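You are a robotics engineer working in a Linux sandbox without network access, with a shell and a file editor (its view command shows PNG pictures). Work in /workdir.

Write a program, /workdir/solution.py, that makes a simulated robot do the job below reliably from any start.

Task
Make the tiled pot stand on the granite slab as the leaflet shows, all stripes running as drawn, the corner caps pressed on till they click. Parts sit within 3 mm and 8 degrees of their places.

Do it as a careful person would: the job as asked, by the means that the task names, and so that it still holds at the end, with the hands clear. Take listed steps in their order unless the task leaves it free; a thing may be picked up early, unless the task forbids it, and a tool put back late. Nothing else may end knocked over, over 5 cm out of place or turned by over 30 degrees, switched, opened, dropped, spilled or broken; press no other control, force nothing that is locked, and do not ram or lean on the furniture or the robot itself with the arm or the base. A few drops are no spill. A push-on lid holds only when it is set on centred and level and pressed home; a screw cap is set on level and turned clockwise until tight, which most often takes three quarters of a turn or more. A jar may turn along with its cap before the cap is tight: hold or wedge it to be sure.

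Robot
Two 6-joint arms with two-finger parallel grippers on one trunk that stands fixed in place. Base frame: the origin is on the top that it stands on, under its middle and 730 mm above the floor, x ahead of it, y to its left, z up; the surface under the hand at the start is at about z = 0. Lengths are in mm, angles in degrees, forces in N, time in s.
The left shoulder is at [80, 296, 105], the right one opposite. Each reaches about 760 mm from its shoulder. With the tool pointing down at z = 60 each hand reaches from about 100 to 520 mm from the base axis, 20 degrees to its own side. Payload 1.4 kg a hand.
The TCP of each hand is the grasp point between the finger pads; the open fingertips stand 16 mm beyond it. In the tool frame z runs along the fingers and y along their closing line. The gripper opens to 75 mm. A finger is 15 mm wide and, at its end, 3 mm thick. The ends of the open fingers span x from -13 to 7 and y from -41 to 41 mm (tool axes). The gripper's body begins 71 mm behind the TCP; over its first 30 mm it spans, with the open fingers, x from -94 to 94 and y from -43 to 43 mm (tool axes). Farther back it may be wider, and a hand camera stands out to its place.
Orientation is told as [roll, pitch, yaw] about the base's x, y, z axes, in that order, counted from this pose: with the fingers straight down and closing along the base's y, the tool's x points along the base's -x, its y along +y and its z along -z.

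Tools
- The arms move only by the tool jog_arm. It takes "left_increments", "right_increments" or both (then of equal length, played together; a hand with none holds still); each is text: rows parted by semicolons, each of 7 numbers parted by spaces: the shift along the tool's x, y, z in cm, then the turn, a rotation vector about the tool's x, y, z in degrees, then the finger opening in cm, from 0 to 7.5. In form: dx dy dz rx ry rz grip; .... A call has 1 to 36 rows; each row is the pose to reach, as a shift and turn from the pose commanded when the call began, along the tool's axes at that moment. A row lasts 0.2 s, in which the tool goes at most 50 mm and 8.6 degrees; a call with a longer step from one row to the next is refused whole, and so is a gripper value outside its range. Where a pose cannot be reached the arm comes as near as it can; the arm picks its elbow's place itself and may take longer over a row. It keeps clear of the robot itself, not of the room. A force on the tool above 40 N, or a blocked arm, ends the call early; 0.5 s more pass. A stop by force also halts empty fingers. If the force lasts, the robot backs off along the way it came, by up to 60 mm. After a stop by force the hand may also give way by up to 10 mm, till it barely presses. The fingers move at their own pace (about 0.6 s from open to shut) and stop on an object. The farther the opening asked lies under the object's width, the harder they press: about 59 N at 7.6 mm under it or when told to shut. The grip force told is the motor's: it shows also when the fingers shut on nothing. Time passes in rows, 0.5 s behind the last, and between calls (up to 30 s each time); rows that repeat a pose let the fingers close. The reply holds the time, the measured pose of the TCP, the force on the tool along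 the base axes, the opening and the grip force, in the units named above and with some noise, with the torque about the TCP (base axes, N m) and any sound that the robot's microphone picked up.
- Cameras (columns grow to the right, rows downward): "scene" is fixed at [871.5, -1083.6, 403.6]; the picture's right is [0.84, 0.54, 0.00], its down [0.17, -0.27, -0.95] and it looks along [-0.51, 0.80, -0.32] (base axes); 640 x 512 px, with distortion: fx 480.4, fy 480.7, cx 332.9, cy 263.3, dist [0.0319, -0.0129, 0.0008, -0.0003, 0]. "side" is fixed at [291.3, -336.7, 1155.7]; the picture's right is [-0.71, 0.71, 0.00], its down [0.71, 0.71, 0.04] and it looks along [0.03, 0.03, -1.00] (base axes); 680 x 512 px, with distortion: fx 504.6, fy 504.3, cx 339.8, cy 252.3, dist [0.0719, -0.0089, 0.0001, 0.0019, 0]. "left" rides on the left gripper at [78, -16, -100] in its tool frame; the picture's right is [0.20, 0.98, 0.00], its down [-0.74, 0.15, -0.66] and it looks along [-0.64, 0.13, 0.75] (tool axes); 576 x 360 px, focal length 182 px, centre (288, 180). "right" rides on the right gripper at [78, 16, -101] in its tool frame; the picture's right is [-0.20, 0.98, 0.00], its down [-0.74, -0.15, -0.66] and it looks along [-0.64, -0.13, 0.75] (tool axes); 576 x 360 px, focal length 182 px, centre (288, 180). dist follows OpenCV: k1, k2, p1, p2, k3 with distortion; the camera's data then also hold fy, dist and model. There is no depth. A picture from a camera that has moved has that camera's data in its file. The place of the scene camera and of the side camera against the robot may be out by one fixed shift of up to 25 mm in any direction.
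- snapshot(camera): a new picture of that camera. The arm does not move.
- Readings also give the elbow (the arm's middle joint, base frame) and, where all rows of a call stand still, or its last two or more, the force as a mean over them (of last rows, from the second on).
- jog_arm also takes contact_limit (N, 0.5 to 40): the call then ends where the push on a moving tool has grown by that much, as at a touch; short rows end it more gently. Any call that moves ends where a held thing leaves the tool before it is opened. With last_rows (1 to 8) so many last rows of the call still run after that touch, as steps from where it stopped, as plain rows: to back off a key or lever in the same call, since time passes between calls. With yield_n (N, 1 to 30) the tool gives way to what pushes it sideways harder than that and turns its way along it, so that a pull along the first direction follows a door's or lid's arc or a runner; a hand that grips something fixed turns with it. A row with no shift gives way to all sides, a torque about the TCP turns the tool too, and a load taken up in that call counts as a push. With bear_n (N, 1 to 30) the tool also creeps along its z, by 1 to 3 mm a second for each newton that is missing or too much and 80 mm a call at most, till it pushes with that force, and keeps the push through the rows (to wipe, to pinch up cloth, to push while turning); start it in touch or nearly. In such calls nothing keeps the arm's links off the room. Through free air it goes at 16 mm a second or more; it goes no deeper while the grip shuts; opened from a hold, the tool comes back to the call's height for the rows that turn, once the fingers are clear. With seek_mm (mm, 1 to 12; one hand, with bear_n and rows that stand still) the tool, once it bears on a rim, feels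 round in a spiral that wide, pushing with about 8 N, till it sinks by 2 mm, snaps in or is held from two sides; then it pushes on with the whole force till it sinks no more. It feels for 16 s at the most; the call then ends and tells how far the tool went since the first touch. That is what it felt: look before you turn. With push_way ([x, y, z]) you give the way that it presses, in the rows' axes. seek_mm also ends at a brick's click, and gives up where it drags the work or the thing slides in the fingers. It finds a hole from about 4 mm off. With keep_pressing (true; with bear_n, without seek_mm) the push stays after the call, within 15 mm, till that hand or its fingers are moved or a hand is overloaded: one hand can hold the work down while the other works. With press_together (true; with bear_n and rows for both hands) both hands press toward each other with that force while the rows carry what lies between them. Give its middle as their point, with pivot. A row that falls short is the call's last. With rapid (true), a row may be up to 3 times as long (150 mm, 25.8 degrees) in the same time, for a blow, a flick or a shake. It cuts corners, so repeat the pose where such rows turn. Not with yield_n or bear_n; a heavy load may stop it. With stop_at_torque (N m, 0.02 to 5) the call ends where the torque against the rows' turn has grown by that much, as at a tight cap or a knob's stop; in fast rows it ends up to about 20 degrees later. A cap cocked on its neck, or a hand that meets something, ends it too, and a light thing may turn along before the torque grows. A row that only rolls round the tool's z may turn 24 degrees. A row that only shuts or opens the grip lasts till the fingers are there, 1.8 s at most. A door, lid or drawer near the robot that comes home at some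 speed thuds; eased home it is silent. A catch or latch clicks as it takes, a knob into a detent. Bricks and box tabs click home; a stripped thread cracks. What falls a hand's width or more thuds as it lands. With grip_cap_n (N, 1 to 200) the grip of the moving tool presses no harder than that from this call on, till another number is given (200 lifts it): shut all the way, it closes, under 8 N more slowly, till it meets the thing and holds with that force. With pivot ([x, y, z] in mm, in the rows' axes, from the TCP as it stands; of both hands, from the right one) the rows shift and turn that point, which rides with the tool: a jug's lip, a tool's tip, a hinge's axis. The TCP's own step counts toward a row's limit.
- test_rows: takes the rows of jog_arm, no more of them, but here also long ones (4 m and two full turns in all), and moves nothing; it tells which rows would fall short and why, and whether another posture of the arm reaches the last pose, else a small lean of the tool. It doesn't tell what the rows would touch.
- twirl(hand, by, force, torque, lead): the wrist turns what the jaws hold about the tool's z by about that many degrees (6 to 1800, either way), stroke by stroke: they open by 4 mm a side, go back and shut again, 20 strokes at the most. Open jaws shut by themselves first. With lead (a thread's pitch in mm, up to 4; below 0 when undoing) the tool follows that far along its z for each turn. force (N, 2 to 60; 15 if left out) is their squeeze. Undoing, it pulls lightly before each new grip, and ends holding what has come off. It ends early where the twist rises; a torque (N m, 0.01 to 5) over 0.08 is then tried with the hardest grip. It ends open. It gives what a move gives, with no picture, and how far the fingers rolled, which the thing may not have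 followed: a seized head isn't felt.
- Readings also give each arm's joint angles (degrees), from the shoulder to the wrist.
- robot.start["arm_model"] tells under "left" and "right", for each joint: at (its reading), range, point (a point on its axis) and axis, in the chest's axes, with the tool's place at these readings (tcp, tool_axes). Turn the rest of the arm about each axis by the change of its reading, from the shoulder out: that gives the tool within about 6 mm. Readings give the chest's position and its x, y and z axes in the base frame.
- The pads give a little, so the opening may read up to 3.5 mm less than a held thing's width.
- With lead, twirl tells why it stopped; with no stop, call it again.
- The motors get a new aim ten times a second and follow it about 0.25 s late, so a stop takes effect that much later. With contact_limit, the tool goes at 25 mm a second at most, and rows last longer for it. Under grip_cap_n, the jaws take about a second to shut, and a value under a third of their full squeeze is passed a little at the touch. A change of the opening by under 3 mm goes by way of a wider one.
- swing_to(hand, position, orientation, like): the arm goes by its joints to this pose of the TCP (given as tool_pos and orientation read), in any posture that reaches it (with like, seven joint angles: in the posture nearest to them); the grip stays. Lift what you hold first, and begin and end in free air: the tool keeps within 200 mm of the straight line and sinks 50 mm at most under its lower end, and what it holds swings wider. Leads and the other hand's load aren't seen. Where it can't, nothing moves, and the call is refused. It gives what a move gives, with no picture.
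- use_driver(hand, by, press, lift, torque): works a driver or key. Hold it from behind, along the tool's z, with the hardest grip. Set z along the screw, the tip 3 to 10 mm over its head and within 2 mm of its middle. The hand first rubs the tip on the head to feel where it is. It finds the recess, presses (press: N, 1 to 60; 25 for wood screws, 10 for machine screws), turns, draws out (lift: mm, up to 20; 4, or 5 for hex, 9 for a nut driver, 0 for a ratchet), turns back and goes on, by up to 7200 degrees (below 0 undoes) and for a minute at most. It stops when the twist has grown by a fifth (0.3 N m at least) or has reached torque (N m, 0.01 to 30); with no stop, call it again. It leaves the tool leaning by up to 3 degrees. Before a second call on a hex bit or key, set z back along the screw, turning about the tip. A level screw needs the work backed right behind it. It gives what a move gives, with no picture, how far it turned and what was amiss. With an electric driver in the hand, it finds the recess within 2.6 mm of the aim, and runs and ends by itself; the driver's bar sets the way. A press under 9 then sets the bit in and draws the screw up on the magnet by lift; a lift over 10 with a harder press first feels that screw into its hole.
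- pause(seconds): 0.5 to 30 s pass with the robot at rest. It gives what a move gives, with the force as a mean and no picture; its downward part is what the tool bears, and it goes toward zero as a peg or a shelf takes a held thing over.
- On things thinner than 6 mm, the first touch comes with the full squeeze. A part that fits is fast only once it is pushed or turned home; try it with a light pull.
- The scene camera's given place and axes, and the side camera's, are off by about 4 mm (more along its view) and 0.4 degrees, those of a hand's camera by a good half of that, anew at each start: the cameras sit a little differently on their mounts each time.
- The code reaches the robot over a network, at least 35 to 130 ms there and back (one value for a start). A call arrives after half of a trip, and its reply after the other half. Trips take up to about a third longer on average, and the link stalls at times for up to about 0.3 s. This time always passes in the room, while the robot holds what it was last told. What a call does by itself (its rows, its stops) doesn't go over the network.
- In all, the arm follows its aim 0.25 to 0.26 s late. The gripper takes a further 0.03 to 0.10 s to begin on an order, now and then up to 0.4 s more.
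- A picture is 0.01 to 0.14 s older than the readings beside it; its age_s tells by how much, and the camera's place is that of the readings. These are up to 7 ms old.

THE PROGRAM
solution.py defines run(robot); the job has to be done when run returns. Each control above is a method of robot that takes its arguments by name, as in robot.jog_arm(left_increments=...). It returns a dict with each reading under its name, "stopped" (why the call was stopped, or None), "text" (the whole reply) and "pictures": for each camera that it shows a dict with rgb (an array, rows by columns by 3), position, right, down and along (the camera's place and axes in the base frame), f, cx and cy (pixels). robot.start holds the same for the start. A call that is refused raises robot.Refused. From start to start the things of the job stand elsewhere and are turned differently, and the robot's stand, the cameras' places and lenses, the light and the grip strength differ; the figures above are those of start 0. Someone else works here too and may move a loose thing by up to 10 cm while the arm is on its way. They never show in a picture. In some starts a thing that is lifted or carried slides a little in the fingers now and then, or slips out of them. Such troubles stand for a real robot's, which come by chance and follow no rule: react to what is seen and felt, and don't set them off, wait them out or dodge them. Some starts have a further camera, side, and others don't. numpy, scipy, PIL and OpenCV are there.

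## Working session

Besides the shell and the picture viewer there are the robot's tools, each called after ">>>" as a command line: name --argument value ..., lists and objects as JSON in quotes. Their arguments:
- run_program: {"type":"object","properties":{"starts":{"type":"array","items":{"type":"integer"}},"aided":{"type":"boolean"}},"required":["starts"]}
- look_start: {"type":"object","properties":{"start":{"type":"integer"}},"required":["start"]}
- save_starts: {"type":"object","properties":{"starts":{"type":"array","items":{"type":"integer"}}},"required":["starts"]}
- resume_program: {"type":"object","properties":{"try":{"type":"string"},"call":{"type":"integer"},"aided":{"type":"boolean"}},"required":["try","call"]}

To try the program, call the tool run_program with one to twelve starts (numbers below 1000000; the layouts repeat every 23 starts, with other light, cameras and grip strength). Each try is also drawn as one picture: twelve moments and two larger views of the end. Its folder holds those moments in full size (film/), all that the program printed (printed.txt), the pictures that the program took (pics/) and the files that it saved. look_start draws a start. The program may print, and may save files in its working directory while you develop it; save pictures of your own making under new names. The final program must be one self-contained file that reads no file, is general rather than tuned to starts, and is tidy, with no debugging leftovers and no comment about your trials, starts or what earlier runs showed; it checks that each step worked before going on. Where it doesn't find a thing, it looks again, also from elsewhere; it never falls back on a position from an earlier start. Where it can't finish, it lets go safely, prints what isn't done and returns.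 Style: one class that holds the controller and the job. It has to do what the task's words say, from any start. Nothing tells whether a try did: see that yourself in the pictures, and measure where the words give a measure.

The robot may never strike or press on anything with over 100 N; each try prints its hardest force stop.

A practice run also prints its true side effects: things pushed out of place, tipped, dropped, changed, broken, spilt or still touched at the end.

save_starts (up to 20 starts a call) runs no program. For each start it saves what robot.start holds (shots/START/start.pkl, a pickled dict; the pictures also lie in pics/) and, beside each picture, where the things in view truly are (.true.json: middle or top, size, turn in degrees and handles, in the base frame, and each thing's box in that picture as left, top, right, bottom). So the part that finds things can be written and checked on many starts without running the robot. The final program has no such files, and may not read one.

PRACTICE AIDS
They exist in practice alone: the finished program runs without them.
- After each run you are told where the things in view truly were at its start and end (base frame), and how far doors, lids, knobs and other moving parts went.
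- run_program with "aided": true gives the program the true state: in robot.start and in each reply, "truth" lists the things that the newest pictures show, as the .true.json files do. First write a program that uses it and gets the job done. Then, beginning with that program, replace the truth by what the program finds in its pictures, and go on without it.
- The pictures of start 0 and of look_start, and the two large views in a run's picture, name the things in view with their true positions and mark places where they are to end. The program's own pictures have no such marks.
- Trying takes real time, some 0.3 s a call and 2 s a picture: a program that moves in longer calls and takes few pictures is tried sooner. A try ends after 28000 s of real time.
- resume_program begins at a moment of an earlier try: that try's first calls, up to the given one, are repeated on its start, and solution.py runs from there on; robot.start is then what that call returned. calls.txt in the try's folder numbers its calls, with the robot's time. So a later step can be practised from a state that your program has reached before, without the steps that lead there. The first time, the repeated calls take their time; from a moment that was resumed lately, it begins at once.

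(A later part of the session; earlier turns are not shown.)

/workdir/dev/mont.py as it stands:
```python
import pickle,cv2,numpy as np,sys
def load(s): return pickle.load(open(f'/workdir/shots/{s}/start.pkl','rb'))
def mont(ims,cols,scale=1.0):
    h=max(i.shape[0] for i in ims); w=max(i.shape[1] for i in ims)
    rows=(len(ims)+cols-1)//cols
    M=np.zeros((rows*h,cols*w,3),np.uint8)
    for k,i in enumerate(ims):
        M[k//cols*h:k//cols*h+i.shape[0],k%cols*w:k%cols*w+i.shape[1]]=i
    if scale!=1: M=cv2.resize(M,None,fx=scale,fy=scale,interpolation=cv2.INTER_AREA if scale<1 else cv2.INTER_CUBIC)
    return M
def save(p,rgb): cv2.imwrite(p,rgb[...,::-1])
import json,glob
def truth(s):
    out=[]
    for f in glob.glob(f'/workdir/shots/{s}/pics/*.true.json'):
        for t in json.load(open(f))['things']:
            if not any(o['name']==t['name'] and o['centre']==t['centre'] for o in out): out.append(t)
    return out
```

View /workdir/dev/a.png

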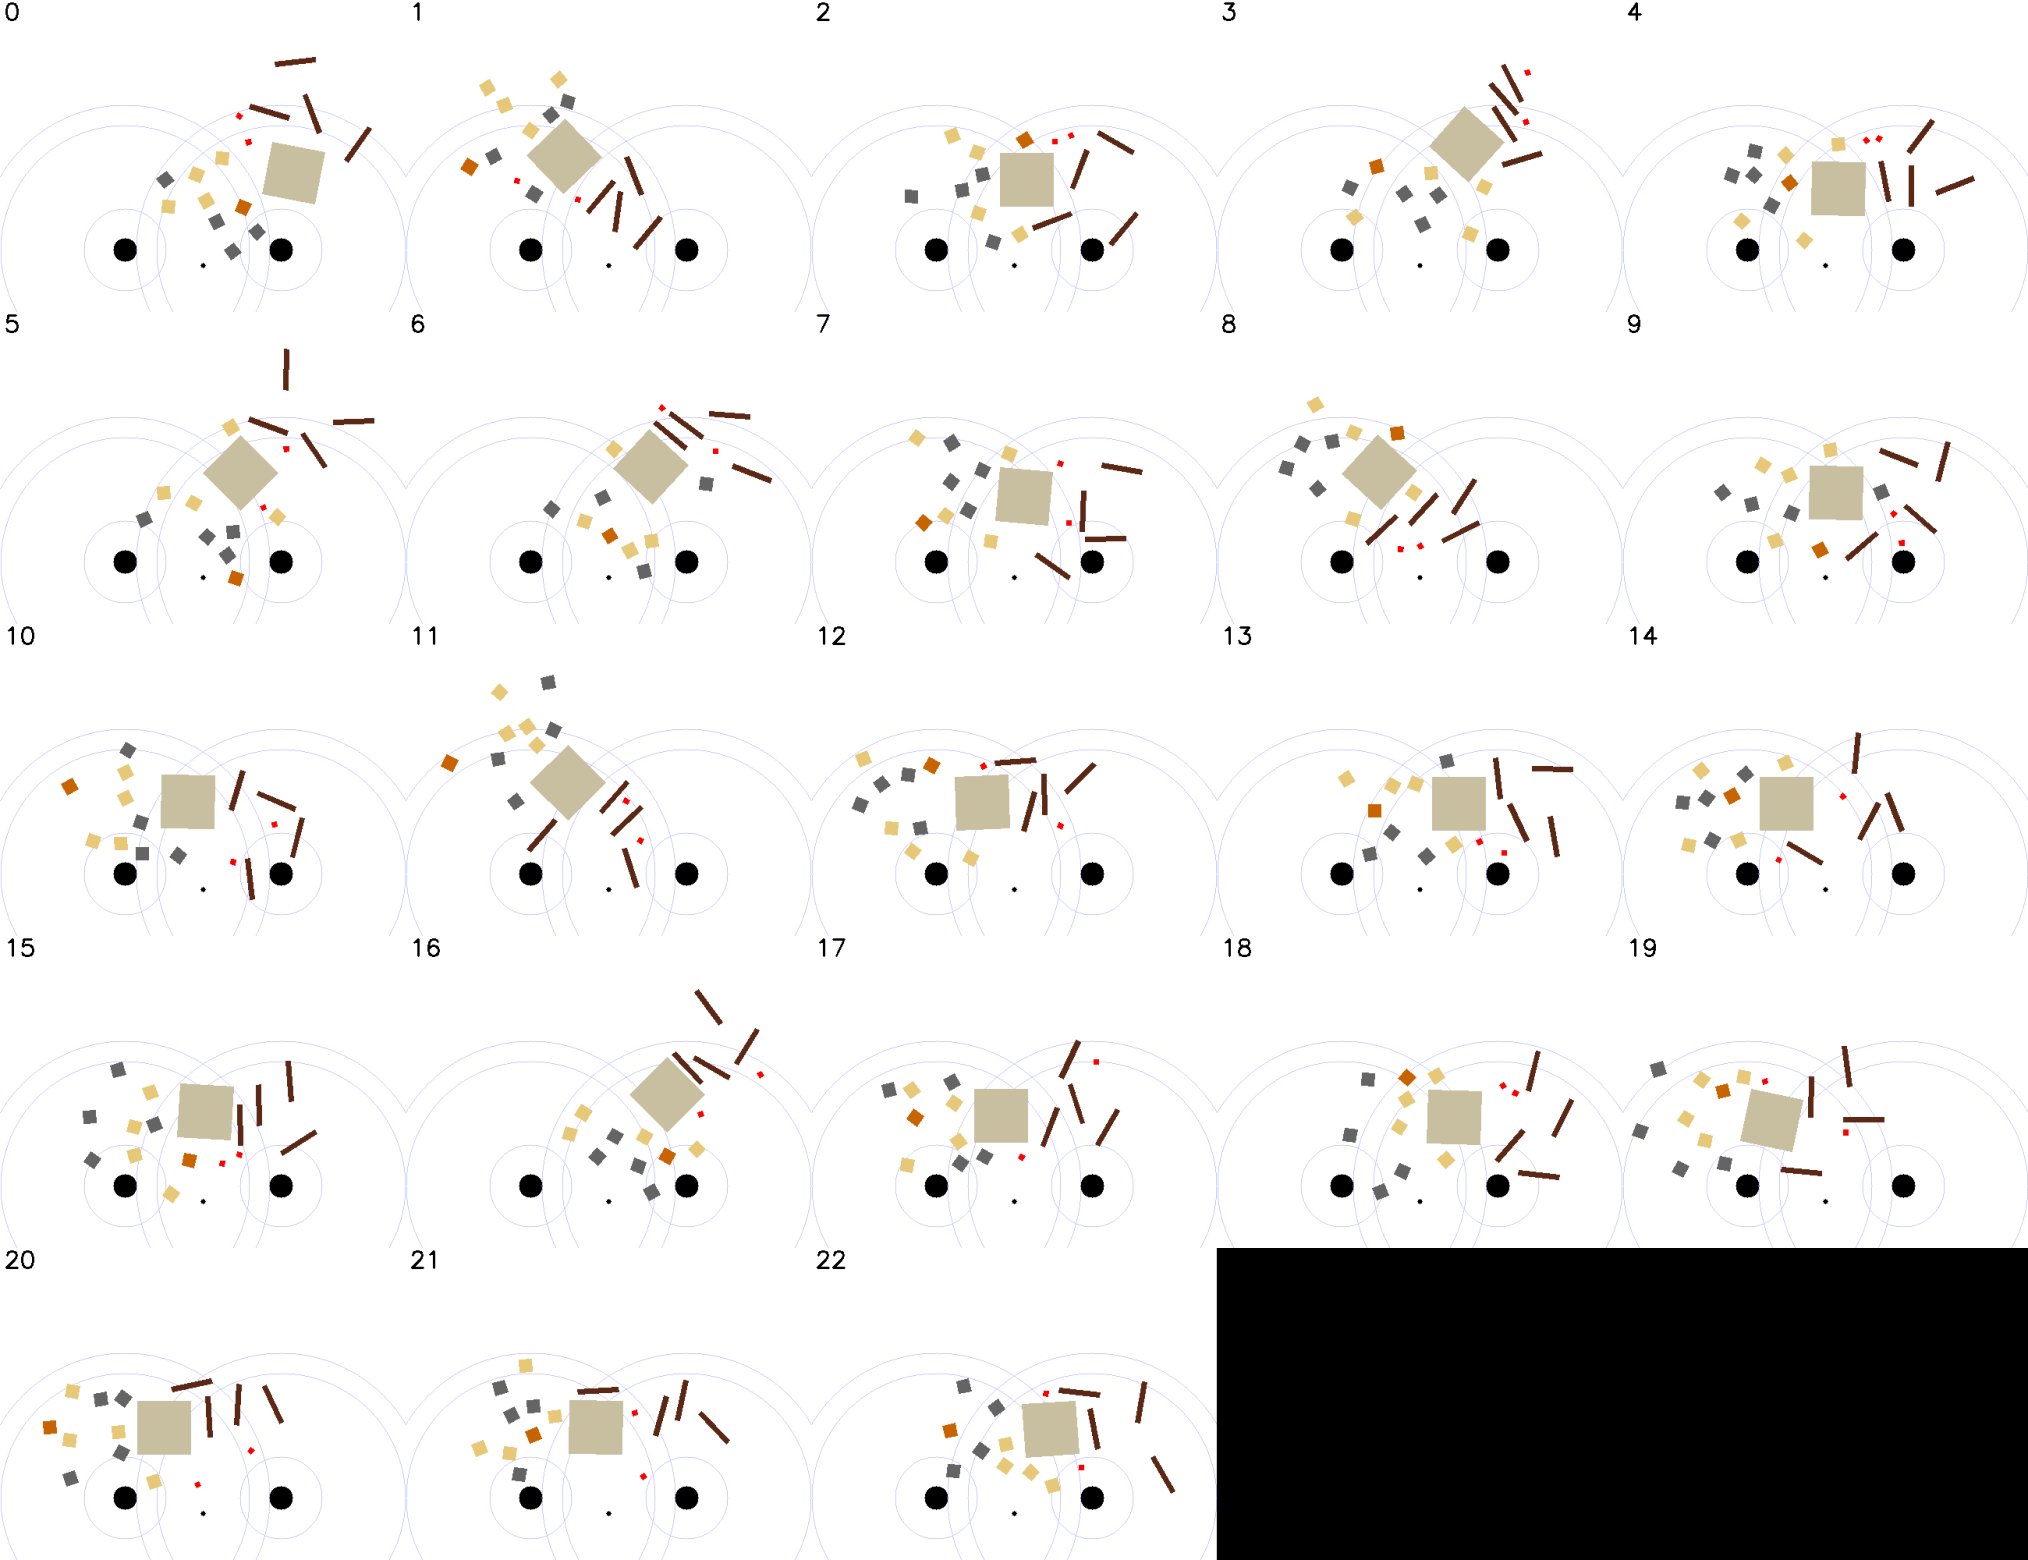

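```bash
cd /workdir; cat > dev/kin.py <<'E'
import numpy as np
from scipy.spatial.transform import Rotation as Rot
R0=np.diag([-1.,1,-1])
def rpy2R(o): return Rot.from_euler('xyz',o,degrees=True).as_matrix()@R0
def R2rpy(R): return Rot.from_matrix(R@R0.T).as_euler('xyz',degrees=True)
def T_(R,p):
    T=np.eye(4);T[:3,:3]=R;T[:3,3]=p;return T
def Rz(a): a=np.radians(a);return np.array([[np.cos(a),-np.sin(a),0],[np.sin(a),np.cos(a),0],[0,0,1]])
def Ry(a): a=np.radians(a);return np.array([[np.cos(a),0,np.sin(a)],[0,1,0],[-np.sin(a),0,np.cos(a)]])
def Rx(a): a=np.radians(a);return np.array([[1,0,0],[0,np.cos(a),-np.sin(a)],[0,np.sin(a),np.cos(a)]])
def fk(side,q):
    s=1 if side=='left' else -1
    q1,q2,q3,q4,q5,q6=q
    R=Rz(-s*q1);p=np.array([60,300*s,105.])+R@[20,0,0]
    R=R@Ry(q2);p=p+R@[0,0,264]
    R=R@Ry(q3);p=p+R@[-60,0,245]
    R=R@Ry(q4);p=p+R@[0,0,74]
    R=R@Rx(-s*(q5-90))
    R=R@Rz(-s*q6);p=p+R@[44,0,166.3]
    return T_(R,p)
def q6(r,side): 
    q=r[side+'_joint angles'];return np.array(q[:2]+q[3:])
def Tread(r,side): return T_(rpy2R(r[side+'_orientation']),r[side+'_tool_pos'])
E
cat > solution.py <<'E'
import sys,time,pickle,os
import numpy as np
def run(robot):
    print(os.getcwd(), os.path.exists('/workdir/dev/kin.py'), [a for a in dir(robot) if not a.startswith('_')])
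    log=[]
    def call(n,show=False,**k):
        t=time.time()
        try: r=getattr(robot,n)(**k)
        except robot.Refused as e:
            print(n,'refused',e); return None
        print(n,str(k)[:150],'%.2f'%(time.time()-t),r.get('clock'),list(r.get('pictures',{})),r.get('right_tool_pos'),r.get('right_orientation'),r.get('right_ft_force'))
        if show: print(r['text'],[x for x in r])
        log.append((n,k,r)); return r
    call('jog_arm',True,right_increments='0 0 -2 0 0 0 7.5')
    call('test_rows',True,right_increments='-30 0 0 0 0 0 7.5; -60 0 0 0 0 0 7.5')
    call('swing_to',True,hand='right',position=[370,-90,130],orientation=[0,0,40])
    call('snapshot',True,camera='right')
    call('pause',True,seconds=0.5)
    for p,o in [([380,-50,100],[0,0,0]),([380,-50,100],[0,0,90]),([330,-50,100],[0,0,90]),([330,-50,70],[0,0,90]),([420,-50,60],[0,0,0]),([420,-140,60],[0,0,0]),([330,-140,60],[0,0,-45]),([250,-130,50],[0,0,-45]),([250,-130,50],[0,0,45]),([250,30,50],[0,0,135]),([330,-50,200],[0,-25,45]),([330,-50,60],[0,-25,45]),([330,-50,60],[0,25,45]),([330,-50,60],[25,0,45]),([330,-50,60],[-25,0,45]),([330,-50,60],[0,0,45])]:
        call('swing_to',hand='right',position=p,orientation=o)
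        call('snapshot',camera='right')
    for g in (5,2,0):
        call('jog_arm',right_increments='0 0 0 0 0 0 %g'%g)
        call('snapshot',camera='right')
    call('snapshot',camera='scene')
    call('snapshot',camera='side')
    pickle.dump(log,open('log.pkl','wb'))
E
cd dev; python3 -c "
from kin import *;from mont import load
for s in (0,3,12,19):
  d=load(s)
  for side in('left','right'):
    T=fk(side,q6(d,side));print(T[:3,3].round(1),d[side+'_tool_pos'],R2rpy(T[:3,:3]).round(1),d[side+'_orientation'])
"
```

```text
[384.5 221.2 139. ] [384.6, 221.4, 138.9] [-0.3  1.6  0. ] [-0.3, 1.5, -0.1]
[ 399.1 -294.3  120.7] [398.8, -294.6, 120.4] [0.6 1.  0.1] [0.6, 1.1, 0.0]
[398.3 294.8 115.4] [398.2, 294.8, 115.7] [-0.6  0.4  0.2] [-0.6, 0.4, 0.1]
[ 187.7 -629.7  117.5] [188.0, -629.2, 117.5] [-0.7  0.7 -0.2] [-0.7, 0.6, -0.2]
[190.1 631.8 111.7] [189.7, 631.7, 111.7] [ 1.1 -0.   0.3] [1.1, 0.0, 0.4]
[ 398.7 -294.8  120.6] [398.3, -295.2, 120.6] [ 0.6  1.2 -0.2] [0.6, 1.2, -0.2]
[186.5 627.4  87.6] [186.4, 627.4, 87.7] [-0.   1.   0.3] [0.0, 1.0, 0.3]
[ 394.5 -294.8  127.5] [394.5, -295.1, 127.7] [ 0.6  1.8 -0.2] [0.5, 1.8, -0.2]
```

>>> run_program --starts '[2]'

```text
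start 2: the program ran to its end; ended at 24 s after 45 calls; force stops 0; side effects: none; picture: runs/003_start2/film.png
truly, at the start (base frame, mm): granite slab middle [330.0, -50.0, 12.0], turned -90.0 degrees; brown centre tile middle [481.0, -42.0, 6.0], turned -148.0 degrees; grey striped tile middle [288.0, 199.0, 6.0], turned 100.0 degrees; grey striped tile middle [349.0, 121.0, 6.0], turned -79.0 degrees; grey striped tile middle [264.0, 394.0, 6.0], turned -91.0 degrees; grey striped tile middle [89.0, 80.0, 6.0], turned 72.0 degrees; cream striped tile middle [498.0, 237.0, 6.0], turned 23.0 degrees; cream striped tile middle [118.0, -23.0, 6.0], turned 122.0 degrees; cream striped tile middle [200.0, 137.0, 6.0], turned 163.0 degrees; cream striped tile middle [433.0, 141.0, 6.0], turned -109.0 degrees; walnut edge strip middle [170.0, -147.0, 6.0], turned -69.0 degrees; walnut edge strip middle [368.0, -253.0, 6.0], turned -21.0 degrees; walnut edge strip middle [140.0, -422.0, 6.0], turned -40.0 degrees; walnut edge strip middle [470.0, -392.0, 6.0], turned 60.0 degrees; brass corner cap middle [499.0, -220.0, 6.0], turned 114.0 degrees; brass corner cap middle [475.0, -158.0, 6.0], turned -88.0 degrees
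truly, at the end (base frame, mm): granite slab middle [330.0, -50.0, 12.0], turned -90.0 degrees; brown centre tile middle [481.0, -42.0, 6.0], turned -148.0 degrees; grey striped tile middle [288.0, 199.0, 6.0], turned 100.0 degrees; grey striped tile middle [349.0, 121.0, 6.0], turned -79.0 degrees; grey striped tile middle [264.0, 394.0, 6.0], turned -91.0 degrees; grey striped tile middle [89.0, 80.0, 6.0], turned 72.0 degrees; cream striped tile middle [498.0, 237.0, 6.0], turned 23.0 degrees; cream striped tile middle [118.0, -23.0, 6.0], turned 122.0 degrees; cream striped tile middle [200.0, 137.0, 6.0], turned 163.0 degrees; cream striped tile middle [433.0, 141.0, 6.0], turned -109.0 degrees; walnut edge strip middle [170.0, -147.0, 6.0], turned -69.0 degrees; walnut edge strip middle [368.0, -253.0, 6.0], turned -21.0 degrees; walnut edge strip middle [140.0, -422.0, 6.0], turned -40.0 degrees; walnut edge strip middle [470.0, -392.0, 6.0], turned 60.0 degrees; brass corner cap middle [499.0, -220.0, 6.0], turned 114.0 degrees; brass corner cap middle [475.0, -158.0, 6.0], turned -88.0 degrees
, 'position': [250, -130, 50], 'orientation': [0, 0, -45]} 1.06 12.2 [] [249.4, -129.9, 49.7] [-0.9, 0.6, -44.7] [2.0, 0.6, -0.1]
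snapshot {'camera': 'right'} 1.15 None ['right'] None None None
swing_to {'hand': 'right', 'position': [250, -130, 50], 'orientation': [0, 0, 45]} 1.34 13.5 [] [248.2, -131.2, 50.0] [0.2, -0.2, 44.4] [-0.1, -0.6, -0.4]
snapshot {'camera': 'right'} 1.09 None ['right'] None None None
swing_to {'hand': 'right', 'position': [250, 30, 50], 'orientation': [0, 0, 135]} 1.11 14.8 [] [249.9, 28.7, 51.8] [-0.4, -0.2, 134.6] [-0.8, -1.5, 0.0]
snapshot {'camera': 'right'} 1.07 None ['right'] None None None
swing_to {'hand': 'right', 'position': [330, -50, 200], 'orientation': [0, -25, 45]} 1.28 16.0 [] [332.9, -49.3, 196.4] [-0.7, -25.1, 45.5] [0.4, 0.1, 0.3]
snapshot {'camera': 'right'} 1.07 None ['right'] None None None
swing_to {'hand': 'right', 'position': [330, -50, 60], 'orientation': [0, -25, 45]} 1.07 17.2 [] [332.3, -49.0, 61.6] [-0.7, -25.2, 45.5] [0.5, 1.1, 0.8]
snapshot {'camera': 'right'} 1.42 None ['right'] None None None
swing_to refused it found no way there; nothing moved
snapshot {'camera': 'right'} 0.81 None ['right'] None None None
swing_to {'hand': 'right', 'position': [330, -50, 60], 'orientation': [25, 0, 45]} 1.11 18.6 [] [329.8, -49.7, 62.2] [24.4, -0.7, 45.2] [-2.1, -0.6, -0.1]
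snapshot {'camera': 'right'} 1.21 None ['right'] None None None
swing_to {'hand': 'right', 'position': [330, -50, 60], 'orientation': [-25, 0, 45]} 1.27 19.8 [] [329.8, -49.7, 56.5] [-24.6, 1.6, 45.2] [1.3, 2.1, 0.1]
snapshot {'camera': 'right'} 1.13 None ['right'] None None None
swing_to {'hand': 'right', 'position': [330, -50, 60], 'orientation': [0, 0, 45]} 0.99 20.8 [] [329.9, -51.2, 54.9] [-0.5, 0.9, 44.7] [-0.4, 0.2, 1.1]
snapshot {'camera': 'right'} 1.13 None ['right'] None None None
jog_arm {'right_increments': '0 0 0 0 0 0 5'} 1.00 21.8 [] [329.4, -51.4, 55.0] [-0.4, 1.0, 44.8] [0.2, -0.1, -0.5]
snapshot {'camera': 'right'} 1.09 None ['right'] None None None
jog_arm {'right_increments': '0 0 0 0 0 0 2'} 1.04 22.9 [] [329.5, -51.4, 55.1] [-0.5, 1.0, 44.8] [1.0, 0.8, -0.3]
snapshot {'camera': 'right'} 1.56 None ['right'] None None None
jog_arm {'right_increments': '0 0 0 0 0 0 0'} 1.05 23.9 [] [329.4, -51.0, 55.2] [-0.3, 0.9, 44.8] [0.1, 1.8, 0.4]
snapshot {'camera': 'right'} 1.10 None ['right'] None None None
snapshot {'camera': 'scene'} 1.40 None ['scene'] None None None
snapshot {'camera': 'side'} 1.46 None ['side'] None None None
```

```bash
cd /workdir; ls runs/003_start2 runs/003_start2/pics | head -40; head -c 5500 runs/003_start2/printed.txt; head -5 runs/003_start2/calls.txt; cd dev; python3 -c "
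from mont import *
L=pickle.load(open('/workdir/runs/003_start2/log.pkl','rb'))
ims=[r['pictures']['right']['rgb'] for n,k,r in L if n=='snapshot' and 'right' in r['pictures']]
save('a.png',mont(ims[:12],3))
save('b.png',mont([ims[4],ims[7],ims[-2],ims[-1]],2,1.7))
"
```

```text
runs/003_start2:
calls.txt
film
film.png
log.pkl
pics
printed.txt
solution.py

runs/003_start2/pics:
000_left.json
000_left.png
000_right.json
000_right.png
000_scene.json
000_scene.png
000_side.json
000_side.png
004_right.json
004_right.png
007_right.json
007_right.png
010_right.json
010_right.png
012_right.json
012_right.png
014_right.json
014_right.png
016_right.json
016_right.png
018_right.json
018_right.png
021_right.json
021_right.png
023_right.json
023_right.png
025_right.json
025_right.png
027_right.json
027_right.png
/workdir/runs/003_start2 True ['Refused', 'start']
jog_arm {'right_increments': '0 0 -2 0 0 0 7.5'} 0.86 0.8 [] [400.0, -294.7, 142.6] [0.7, 0.1, 0.0] [-2.5, 0.0, -1.3]
clock: 0.8
left_tool_pos: [399.2, 294.5, 114.1]
left_orientation: [-0.8, 0.1, 0.0]
left_ft_force: [0.2, -0.6, -0.1]
left_moment: [-0.01, 0.03, 0.01]
left_gripper_width: 75.0
left_grasp_force: 0.0
left_joint angles: [0.5, 25.0, 0.0, 76.5, 78.7, 89.2, 0.5]
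left_elbow: [192.4, 296.3, 344.3]
right_tool_pos: [400.0, -294.7, 142.6]
right_orientation: [0.7, 0.1, 0.0]
right_ft_force: [-2.5, 0.0, -1.3]
right_moment: [-0.03, -0.04, -0.01]
right_gripper_width: 75.1
right_grasp_force: 0.0
right_joint angles: [0.5, 25.9, 0.0, 68.7, 85.5, 89.3, 0.5]
right_elbow: [193.3, -298.9, 341.5]
right joints allow a turn about the tool's z of: [120.0, -120.0]
chest position: [-0.2, 0.0, 104.9]
chest axes: [[1.0, 0.0, 0.0], [0.0, 1.0, 0.0], [0.0, 0.0, 1.0]] ['stopped', 'text', 'clock', 'left_tool_pos', 'left_orientation', 'left_ft_force', 'left_moment', 'left_gripper_width', 'left_grasp_force', 'left_joint angles', 'left_elbow', 'right_tool_pos', 'right_orientation', 'right_ft_force', 'right_moment', 'right_gripper_width', 'right_grasp_force', 'right_joint angles', 'right_elbow', "right joints allow a turn about the tool's z of", 'chest position', 'chest axes', 'pictures']
test_rows {'right_increments': '-30 0 0 0 0 0 7.5; -60 0 0 0 0 0 7.5'} 0.36 None [] None None None
right hand would fall short: row 1, 2 (row 1: joint 4 at its end (1 is at the shoulder); short by 281.0 mm and 0.0 degrees; no clear posture reaches the last pose from here) ['stopped', 'text', 'right hand would fall short', 'pictures']
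swing_to {'hand': 'right', 'position': [370, -90, 130], 'orientation': [0, 0, 40]} 1.09 2.0 [] [372.9, -84.5, 131.2] [0.4, -2.0, 39.9] [-0.3, -1.3, -0.8]
clock: 2.0
left_tool_pos: [399.2, 294.7, 114.1]
left_orientation: [-0.8, 0.1, 0.1]
left_ft_force: [-0.2, 0.2, -0.7]
left_moment: [-0.02, 0.01, 0.01]
left_gripper_width: 75.0
left_grasp_force: 0.1
left_joint angles: [0.5, 25.0, 0.0, 76.5, 78.7, 89.2, 0.5]
left_elbow: [192.4, 296.3, 344.3]
right_tool_pos: [372.9, -84.5, 131.2]
right_orientation: [0.4, -2.0, 39.9]
right_ft_force: [-0.3, -1.3, -0.8]
right_moment: [0.06, 0.02, -0.04]
right_gripper_width: 75.1
right_grasp_force: 0.0
right_joint angles: [34.9, 34.1, 0.0, 58.4, 85.5, 89.4, -5.0]
right_elbow: [198.5, -203.7, 321.5]
chest position: [-0.2, 0.0, 104.9]
chest axes: [[1.0, 0.0001, 0.0], [-0.0001, 1.0, 0.0], [0.0, 0.0, 1.0]] ['stopped', 'text', 'clock', 'left_tool_pos', 'left_orientation', 'left_ft_force', 'left_moment', 'left_gripper_width', 'left_grasp_force', 'left_joint angles', 'left_elbow', 'right_tool_pos', 'right_orientation', 'right_ft_force', 'right_moment', 'right_gripper_width', 'right_grasp_force', 'right_joint angles', 'right_elbow', 'chest position', 'chest axes', 'pictures']
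snapshot {'camera': 'right'} 1.16 None ['right'] None None None
taken ['stopped', 'text', 'taken', 'pictures']
pause {'seconds': 0.5} 0.96 3.2 [] [372.8, -84.3, 131.1] [0.5, -2.0, 39.9] [-0.7, 0.2, -0.8]
clock: 3.2
left_tool_pos: [399.2, 294.6, 114.1]
left_orientation: [-0.8, 0.1, 0.1]
left_ft_force: [1.1, -0.3, 0.7]
left_mean force: [0.05, -0.21, -0.05]
left_moment: [-0.02, 0.03, 0.0]
left_gripper_width: 75.0
left_grasp_force: 0.1
left_joint angles: [0.5, 25.0, 0.0, 76.5, 78.7, 89.2, 0.5]
left_elbow: [192.4, 296.3, 344.3]
right_tool_pos: [372.8, -84.3, 131.1]
right_orientation: [0.5, -2.0, 39.9]
right_ft_force: [-0.7, 0.2, -0.8]
right_mean force: [-1.16, -0.9, -0.97]
right_moment: [0.09, -0.05, -0.02]
right_gripper_width: 75.1
right_grasp_force: 0.1
right_joint angles: [34.9, 34.1, 0.0, 58.4, 85.5, 89.4, -5.0]
right_elbow: [198.5, -203.7, 321.5]
chest position: [-0.2, 0.0, 104.9]
chest axes: [[1.0, 0.0, 0.0], [0.0, 1.0, 0.0], [0.0, 0.0, 1.0]] ['stopped', 'text', 'clock', 'left_tool_pos', 'left_orientation', 'left_ft_force', 'left_mean force', 'left_moment', 'left_gripper_width', 'left_grasp_force', 'left_joint angles', 'left_elbow', 'right_tool_pos', 'right_orientation', 'right_ft_force', 'right_mean force', 'right_moment', 'right_gripper_width', 'right_grasp_force', 'right_joint angles', 'right_elbow', 'chest position', 'chest axes', 'pictures']
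swing_to {'hand': 'right', 'position': [380, -50, 100], 'orientation': [0, 0, 0]} 1.03 4.2 [] [377.2, -48.8, 103.1] [0.4, 0.1, 0.6] [-1.4, -0.3, 0.1]
snapshot {'camera': 'right'} 1.08 None ['right'] None None None
swing_to {'hand': 'right', 'position': [380, -50, 100], 'orientation': [0, 0, 90]} 1.32 5.6 [] [378.7, -50.9, 93.2] [1.3, 0.8, 89.7] [1.3, 1.3, -0.5]
snapshot {'camera': 'right'} 1.94 None ['right'] None None None
swing_to {'hand': 'right', 'position': [330, -50, 100], 'orientation': [0, 0, 90]} 1.00 6.6 [] [329.9, -49.5, 96.8] [1.1, 0.6, 90.3] [1.1, 2.0, 0.5]
snapshot {'camera': 'right'} 1.09 None ['right'] None None None
swing_to {'hand': 'right', 'position': [330, -50, 70], 'orientation': [0, 0, 90]} 0.83 7.5 [] [329.1, -49.8, 67.3] [0.9, 0.5, 90.4] [0.4, 1.6, -0.3]
snapshot {'camera': 'right'} 1.09 None ['right'] None None None
swing_to {'hand': 'right', 'position': [420, -50, 60], 'orientation': [0, 0, 0]} 1.26 8.8 [] [418.4, -48.6, 61.5] [0.4, -0.2, 0.4] [-2.4, -1.7, -0.6]
snapshot {'camera': 'right'} 1.10 None ['right'] None None None
swing_to {'hand': 'right', 'position': [420, -140, 60], 'orientation': [0, 0, 0]} 1.11 9.9 [] [419.1, -139.4, 55.6] [-0.1, 1.0, -0.5] [1.1, 0.0, 0.4]
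snapshot {'camera': 'right'}1 0.8 s jog_arm
2 0.9 s test_rows
3 2.0 s swing_to
4 2.1 s snapshot
5 3.2 s pause
```

View /workdir/dev/a.png

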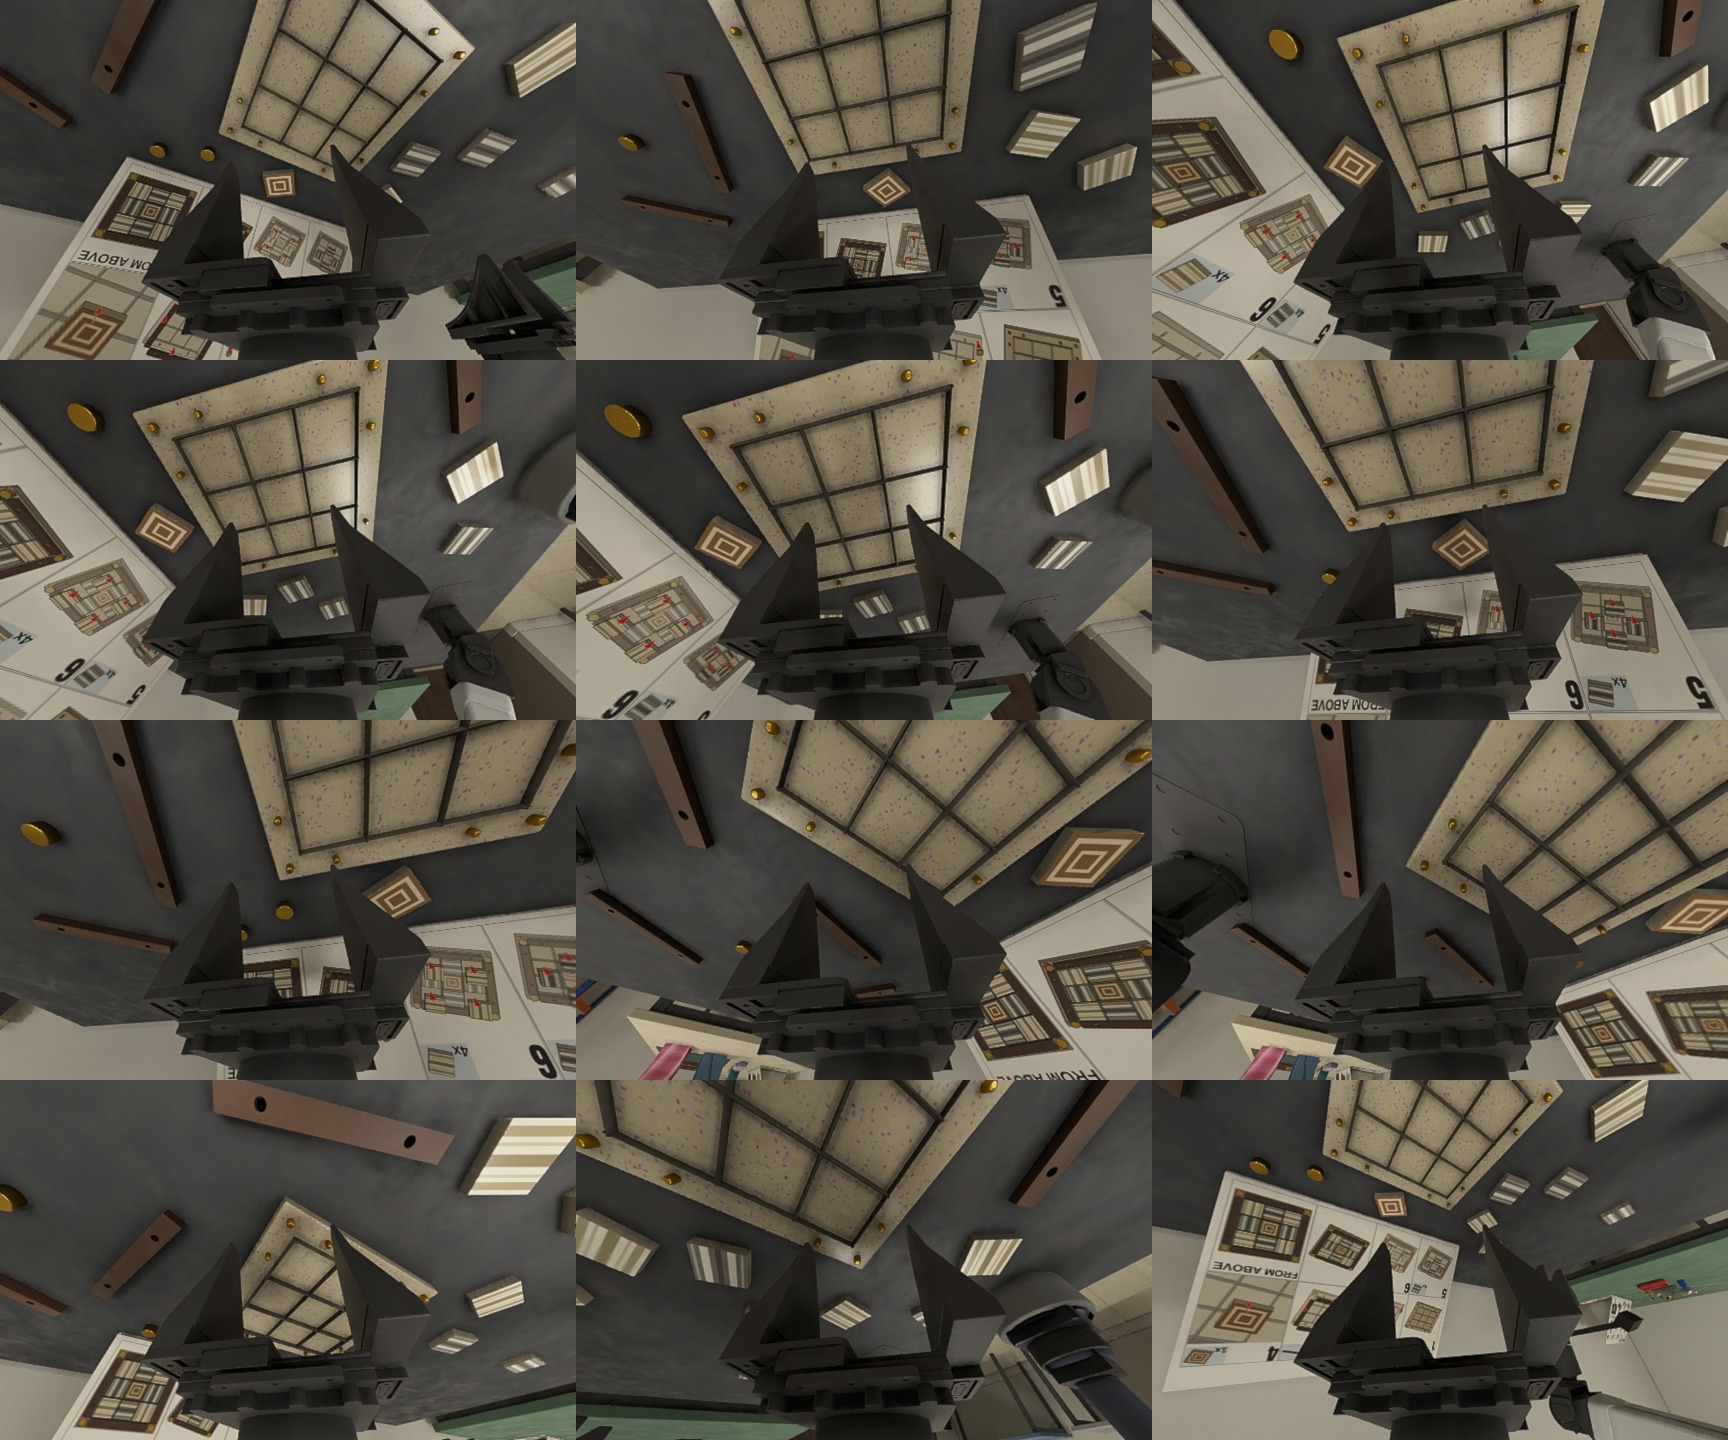

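View /workdir/dev/b.png

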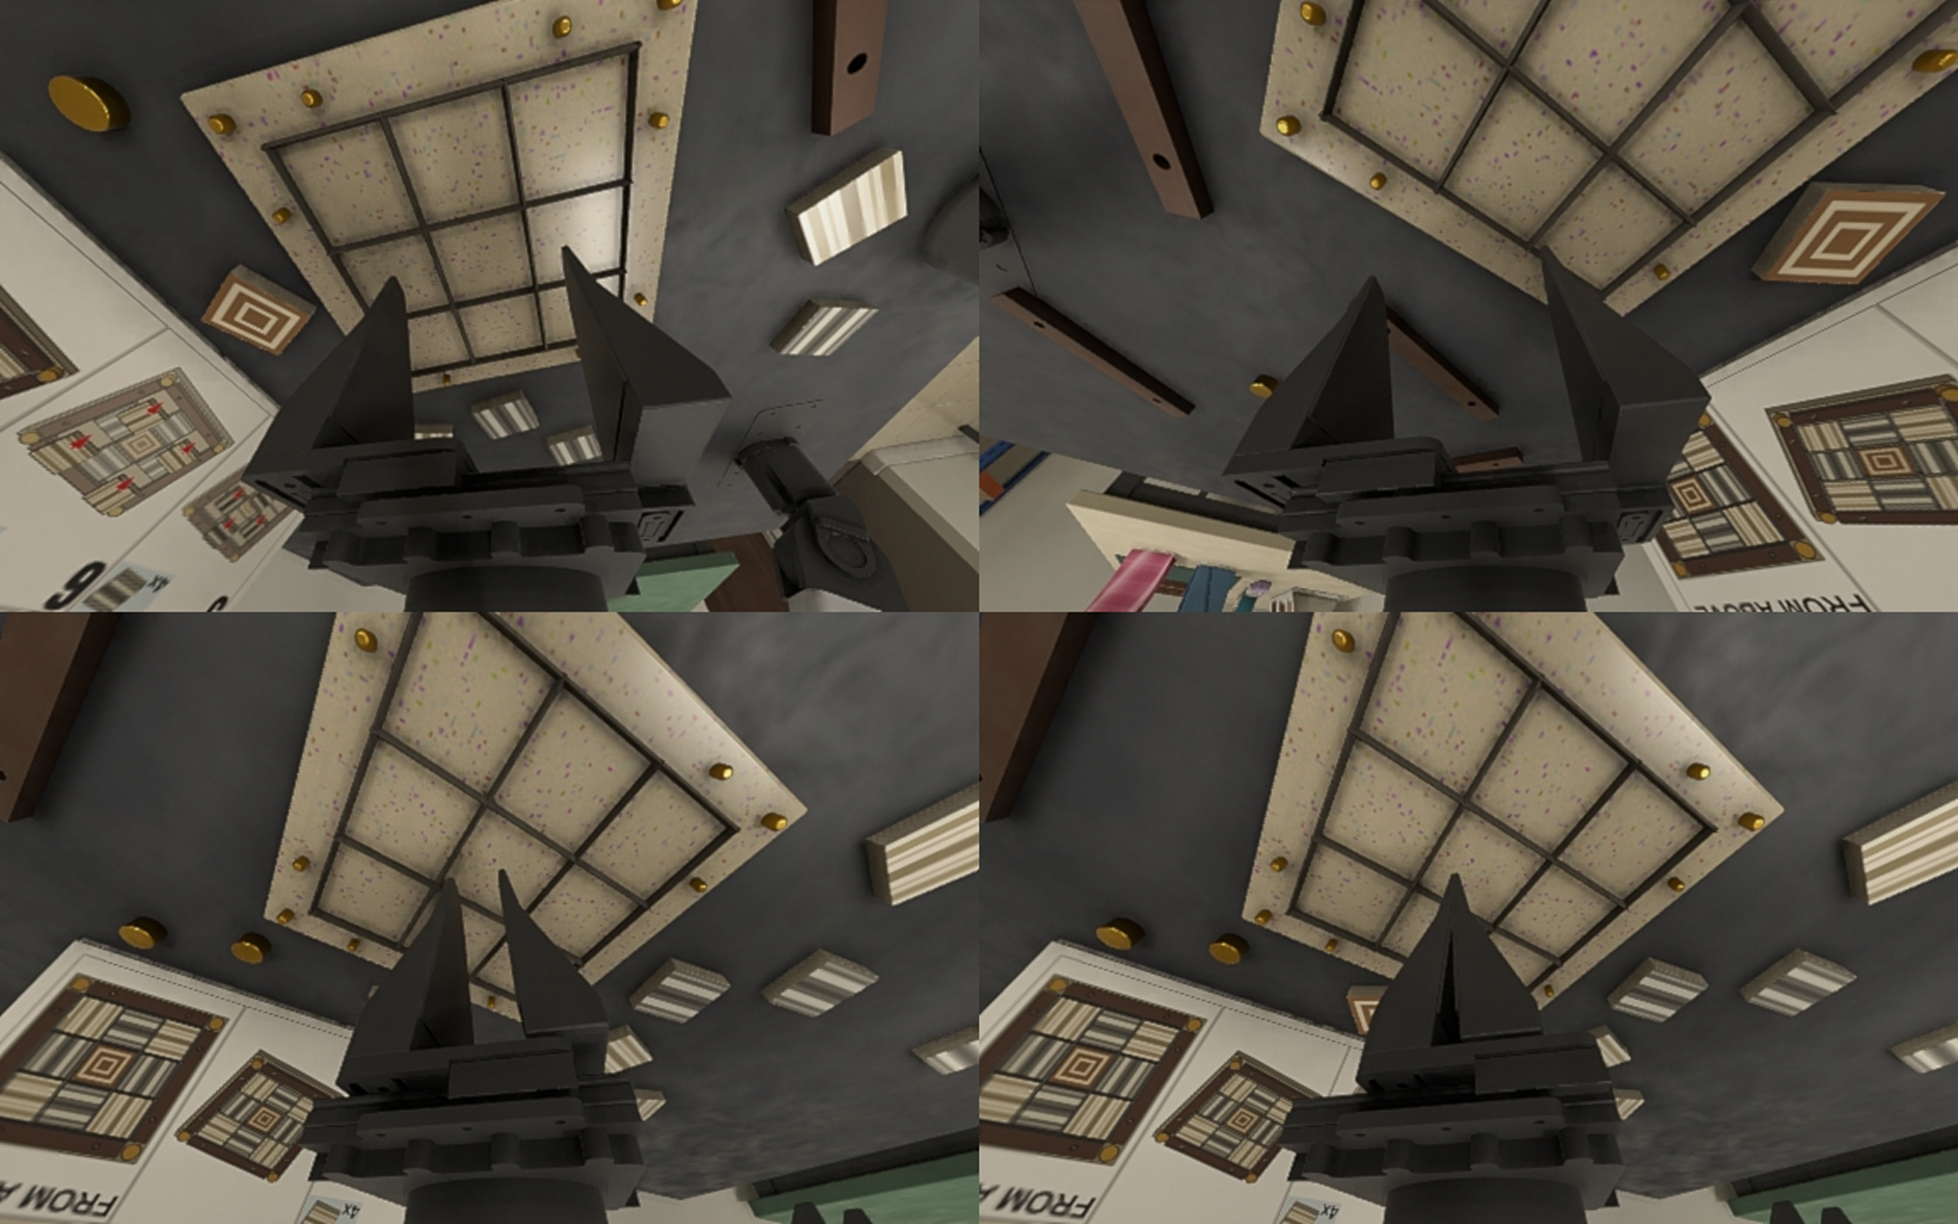

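```bash
cd /workdir/dev; cat > v0.py <<'E'
from mont import *; from kin import *
from scipy.ndimage import map_coordinates
from scipy.optimize import least_squares
def camT(p): 
    R=np.array([p['right'],p['down'],p['along']]).T
    u,_,v=np.linalg.svd(R); return T_(u@v,p['position'])
def proj(Tc,P,f=181.8):
    q=(P-Tc[:3,3])@Tc[:3,:3]
    return q[...,:2]/np.maximum(q[...,2:],1)*f+[288,180]
def pert(T,x): return T@T_(Rot.from_rotvec(np.radians(x[:3])).as_matrix(),x[3:6])
def samp(g,uv): return map_coordinates(g,[uv[...,1],uv[...,0]],order=1,mode='nearest')
HM=np.zeros((360,576),np.uint8)
cv2.fillPoly(HM,[np.array([(135,285),(175,225),(226,158),(238,158),(246,250),(345,250),(328,140),(340,140),(375,195),(436,225),(415,360),(170,360)])],1)
def valid(uv):
    ok=(uv[:,0]>6)&(uv[:,0]<570)&(uv[:,1]>6)&(uv[:,1]<354)
    i=np.clip(uv.astype(int),0,[575,359]); return ok&(HM[i[:,1],i[:,0]]==0)
def edges(cam,g):
    pitch,w,h,z0,half=g
    P=[];D=[];N=[]
    for ax in (0,1):
        for k in (-1.5,-.5,.5,1.5):
            t=np.concatenate([c*pitch+np.linspace(-18,18,7) for c in(-1,0,1)])
            for s in(-1,1):
                a=k*pitch+s*w/2
                z=z0 if s*(cam[ax]-a)>0 else z0+h
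                p=np.zeros((len(t),3));p[:,ax]=a;p[:,1-ax]=t;p[:,2]=z
                n=np.zeros(3);n[ax]=s;d=np.zeros(3);d[1-ax]=1
                P.append(p);D.append(np.tile(d,(len(t),1)));N.append(np.tile(n,(len(t),1)))
        for s in(-1,1):
            t=np.linspace(-95,95,21)
            p=np.zeros((len(t),3));p[:,ax]=s*half;p[:,1-ax]=t;p[:,2]=z0 if s*cam[ax]<half else 0
            n=np.zeros(3);n[ax]=-s;d=np.zeros(3);d[1-ax]=1
            P.append(p);D.append(np.tile(d,(len(t),1)));N.append(np.tile(n,(len(t),1)))
    return map(np.concatenate,(P,D,N))
def measure(gray,Tc,g,rng):
    P,D,N=edges(Tc[:3,3],g)
    uv=proj(Tc,P);d=proj(Tc,P+D)-uv;d/=np.linalg.norm(d,axis=1)[:,None]+1e-9
    n=np.c_[-d[:,1],d[:,0]];n*=np.sign(((proj(Tc,P+N)-uv)*n).sum(1))[:,None]
    s=np.arange(-rng,rng+.01,.25)
    pr=lambda o:sum(samp(gray,uv[:,None]+n[:,None]*(s+o)[None,:,None]+d[:,None]*k) for k in(-1,0,1))/3
    G=pr(.6)-pr(-.6); i=G.argmax(1); ok=valid(uv)&(i>0)&(i<len(s)-1)&(G.max(1)>10)
    i=np.clip(i,1,len(s)-2);r=np.arange(len(i));a,b,c=G[r,i-1],G[r,i],G[r,i+1]
    off=s[i]+.25*np.clip(.5*(a-c)/(a-2*b+c-1e-9),-1,1)
    return uv+n*off[:,None],n,ok
def fit(rgb,Tc,g):
    gray=rgb.astype(np.float32).mean(2)
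    bh=cv2.morphologyEx(gray,cv2.MORPH_BLACKHAT,np.ones((11,11)));bh=cv2.GaussianBlur(bh,(0,0),1.5)
    P,_,_=edges(Tc[:3,3],(g[0],0,0,g[3]+1,g[4]));P=P[np.abs(P[:,:2]).max(1)<90]
    best=max(((lambda uv:(samp(bh,uv)*valid(uv)).sum())(proj(pert(Tc,np.array([a,b,c,0,0,0])),P)),a,b,c) for a in np.arange(-7,7.1,.7) for b in np.arange(-7,7.1,.7) for c in range(-6,7,2))
    Tc=pert(Tc,np.r_[best[1:],0,0,0])
    for rng in(8,6,4,3,2,2):
        m,n,ok=measure(gray,Tc,g,rng);P,_,_=edges(Tc[:3,3],g)
        r=least_squares(lambda x:((proj(pert(Tc,x),P[ok])-m[ok])*n[ok]).sum(1),np.zeros(6),loss='cauchy',f_scale=rng/4)
        Tc=pert(Tc,r.x)
    return Tc,ok.sum(),np.median(np.abs(r.fun)),(m,n,ok)
E
cat > t1.py <<'E'
from v0 import *
L=pickle.load(open('/workdir/runs/003_start2/log.pkl','rb'))
S=T_(np.eye(3),[330,-50,0]);g=np.array([52,2,3,14,102.])
data=[]
for i,(n,k,r) in enumerate(L):
    if n=='snapshot' and 'right' in r['pictures'] and L[i-1][0]=='swing_to':
        p=r['pictures']['right'];data.append([p['rgb'],np.linalg.inv(S)@camT(p),L[i-1][2],camT(p)])
for it in range(3):
    F=[fit(d[0],d[1],g) for d in data]
    print([(int(f[1]),round(f[2],2)) for f in F])
    use=[f for f in F if f[2]<0.6 and f[1]>100]
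    def res(x):
        gg=np.r_[x[:4],102];o=[]
        for j,(Tc,_,_,(m,n,ok)) in enumerate(use):
            P,_,_=edges(Tc[:3,3],gg);o.append(((proj(pert(Tc,x[4+6*j:]),P[ok])-m[ok])*n[ok]).sum(1))
        return np.concatenate(o)
    r=least_squares(res,np.r_[g[:4],np.zeros(6*len(use))],loss='cauchy',f_scale=.4,max_nfev=15);g[:4]=r.x[:4];print(g)
out=[]
for d,f in zip(data,F):
    Tr=Tread(d[2],'right');X=np.linalg.inv(Tr)@d[3];Tt=S@f[0]@np.linalg.inv(X)
    print(q6(d[2],'right'),'dp',(Tt[:3,3]-Tr[:3,3]).round(1),'dR',np.degrees(Rot.from_matrix(Tt[:3,:3]@Tr[:3,:3].T).as_rotvec()).round(1),X[:3,3].round(1))
    out.append((d[0],f[0]))
pickle.dump(out,open('fits0.pkl','wb'))
E
time python3 t1.py
```

```text
[(353, np.float64(0.28)), (302, np.float64(0.39)), (373, np.float64(0.38)), (356, np.float64(0.33)), (344, np.float64(0.4)), (208, np.float64(0.45)), (156, np.float64(0.35)), (189, np.float64(0.38)), (209, np.float64(0.35)), (178, np.float64(0.41)), (183, np.float64(0.42)), (294, np.float64(0.24)), (313, np.float64(0.27)), (344, np.float64(0.4)), (330, np.float64(0.45)), (354, np.float64(0.38))]
[ 52.21420184   2.67004429   3.73440589  13.55758832 102.        ]
[(351, np.float64(0.12)), (300, np.float64(0.14)), (373, np.float64(0.13)), (356, np.float64(0.13)), (343, np.float64(0.12)), (208, np.float64(0.13)), (167, np.float64(0.15)), (206, np.float64(0.13)), (243, np.float64(0.13)), (179, np.float64(0.14)), (189, np.float64(0.15)), (293, np.float64(0.12)), (346, np.float64(0.18)), (344, np.float64(0.14)), (334, np.float64(0.19)), (351, np.float64(0.11))]
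[ 52.19896194   2.63483801   3.94710394  13.19751315 102.        ]
[(352, np.float64(0.13)), (300, np.float64(0.14)), (373, np.float64(0.13)), (356, np.float64(0.13)), (343, np.float64(0.14)), (208, np.float64(0.13)), (168, np.float64(0.14)), (206, np.float64(0.15)), (243, np.float64(0.12)), (179, np.float64(0.13)), (189, np.float64(0.14)), (293, np.float64(0.12)), (346, np.float64(0.17)), (344, np.float64(0.16)), (334, np.float64(0.21)), (352, np.float64(0.13))]
[ 52.19735201   2.63443981   3.94719067  13.28081572 102.        ]
[34.9 34.1 58.4 85.5 89.4 -5. ] dp [-1.4 -2.6 -1.9] dR [-1.1  3.  -0.8] [  78.3   16.8 -100.5]
[34.7 40.  55.4 84.4 89.6 34.1] dp [ 2.2 -2.2 -2.3] dR [-1.2  3.1 -0.8] [  78.8   16.1 -101.2]
[ 42.4  39.7  58.5  83.4  89.7 -47.2] dp [ -1.8 -11.2  -3.4] dR [-1.9  3.3 -1.2] [  77.8   16.5 -100.6]
[ 47.4  30.   73.1  78.1  89.7 -43. ] dp [ -1.5 -12.   -2.9] dR [-2.3  3.3 -1. ] [  78.1   16.7 -100.7]
[ 47.5  29.9  79.9  71.1  89.7 -42.9] dp [ -1.  -12.6  -2.8] dR [-2.4  3.2 -1.1] [  77.9   17.  -100.3]
[31.9 50.  47.7 82.  89.7 31.6] dp [ 1.9 -3.7 -3.8] dR [-1.2  3.3 -1. ] [  78.4   15.7 -100.4]
[21.6 38.9 68.2 73.8 89.7 22. ] dp [ 0.8  0.1 -1.5] dR [-0.7  2.7 -1.1] [  78.7   15.8 -100.7]
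[ 23.1  14.7 103.6  62.7  89.8  67.8] dp [ 5.2 -3.2 -3. ] dR [-0.8  3.2 -1.1] [  78.6   15.7 -100.4]
[ 32.    1.3 120.9  58.8  89.6  76.7] dp [ 6.3 -5.6 -3.8] dR [-1.3  3.  -1. ] [  78.7   15.8 -100.3]
[ 42.1   7.7 113.7  58.4  89.8  -2.3] dp [ 0.2 -6.5 -2.5] dR [-1.5  3.1 -1.2] [  78.6   16.6 -100.3]
[ 66.2  27.9  86.4  65.3  90.  -68.4] dp [  4.1 -18.8  -4.8] dR [-3.1  2.3 -1.1] [  77.1   16.7 -100.7]
[42.6  9.9 78.2 66.7 89.5 -2.6] dp [-2.5 -6.9 -8.2] dR [-1.9  3.3 -0.3] [  78.3   16.5 -100.8]
[ 42.7   9.8 109.5  35.6  89.5  -2.5] dp [-1.8 -8.  -9.4] dR [-2.   3.3 -0.4] [  78.4   16.7 -101. ]
[ 33.7  35.6  75.4  73.5  66.  -12.6] dp [ 1.  -4.3  1.9] dR [-1.5  3.2 -0.9] [  78.7   16.8 -100.5]
[ 52.6  36.3  76.1  72.6 114.2   8.1] dp [ 1.3 -7.4 -5.9] dR [-2.   2.9 -0.9] [  78.5   16.7 -100.9]
[43.1 33.2 77.7 70.  90.6 -1.6] dp [-0.4 -6.7 -2.4] dR [-2.   3.1 -1. ] [  78.4   16.5 -100.5]
real	2m11.307s
user	2m11.861s
sys	0m0.477s
```

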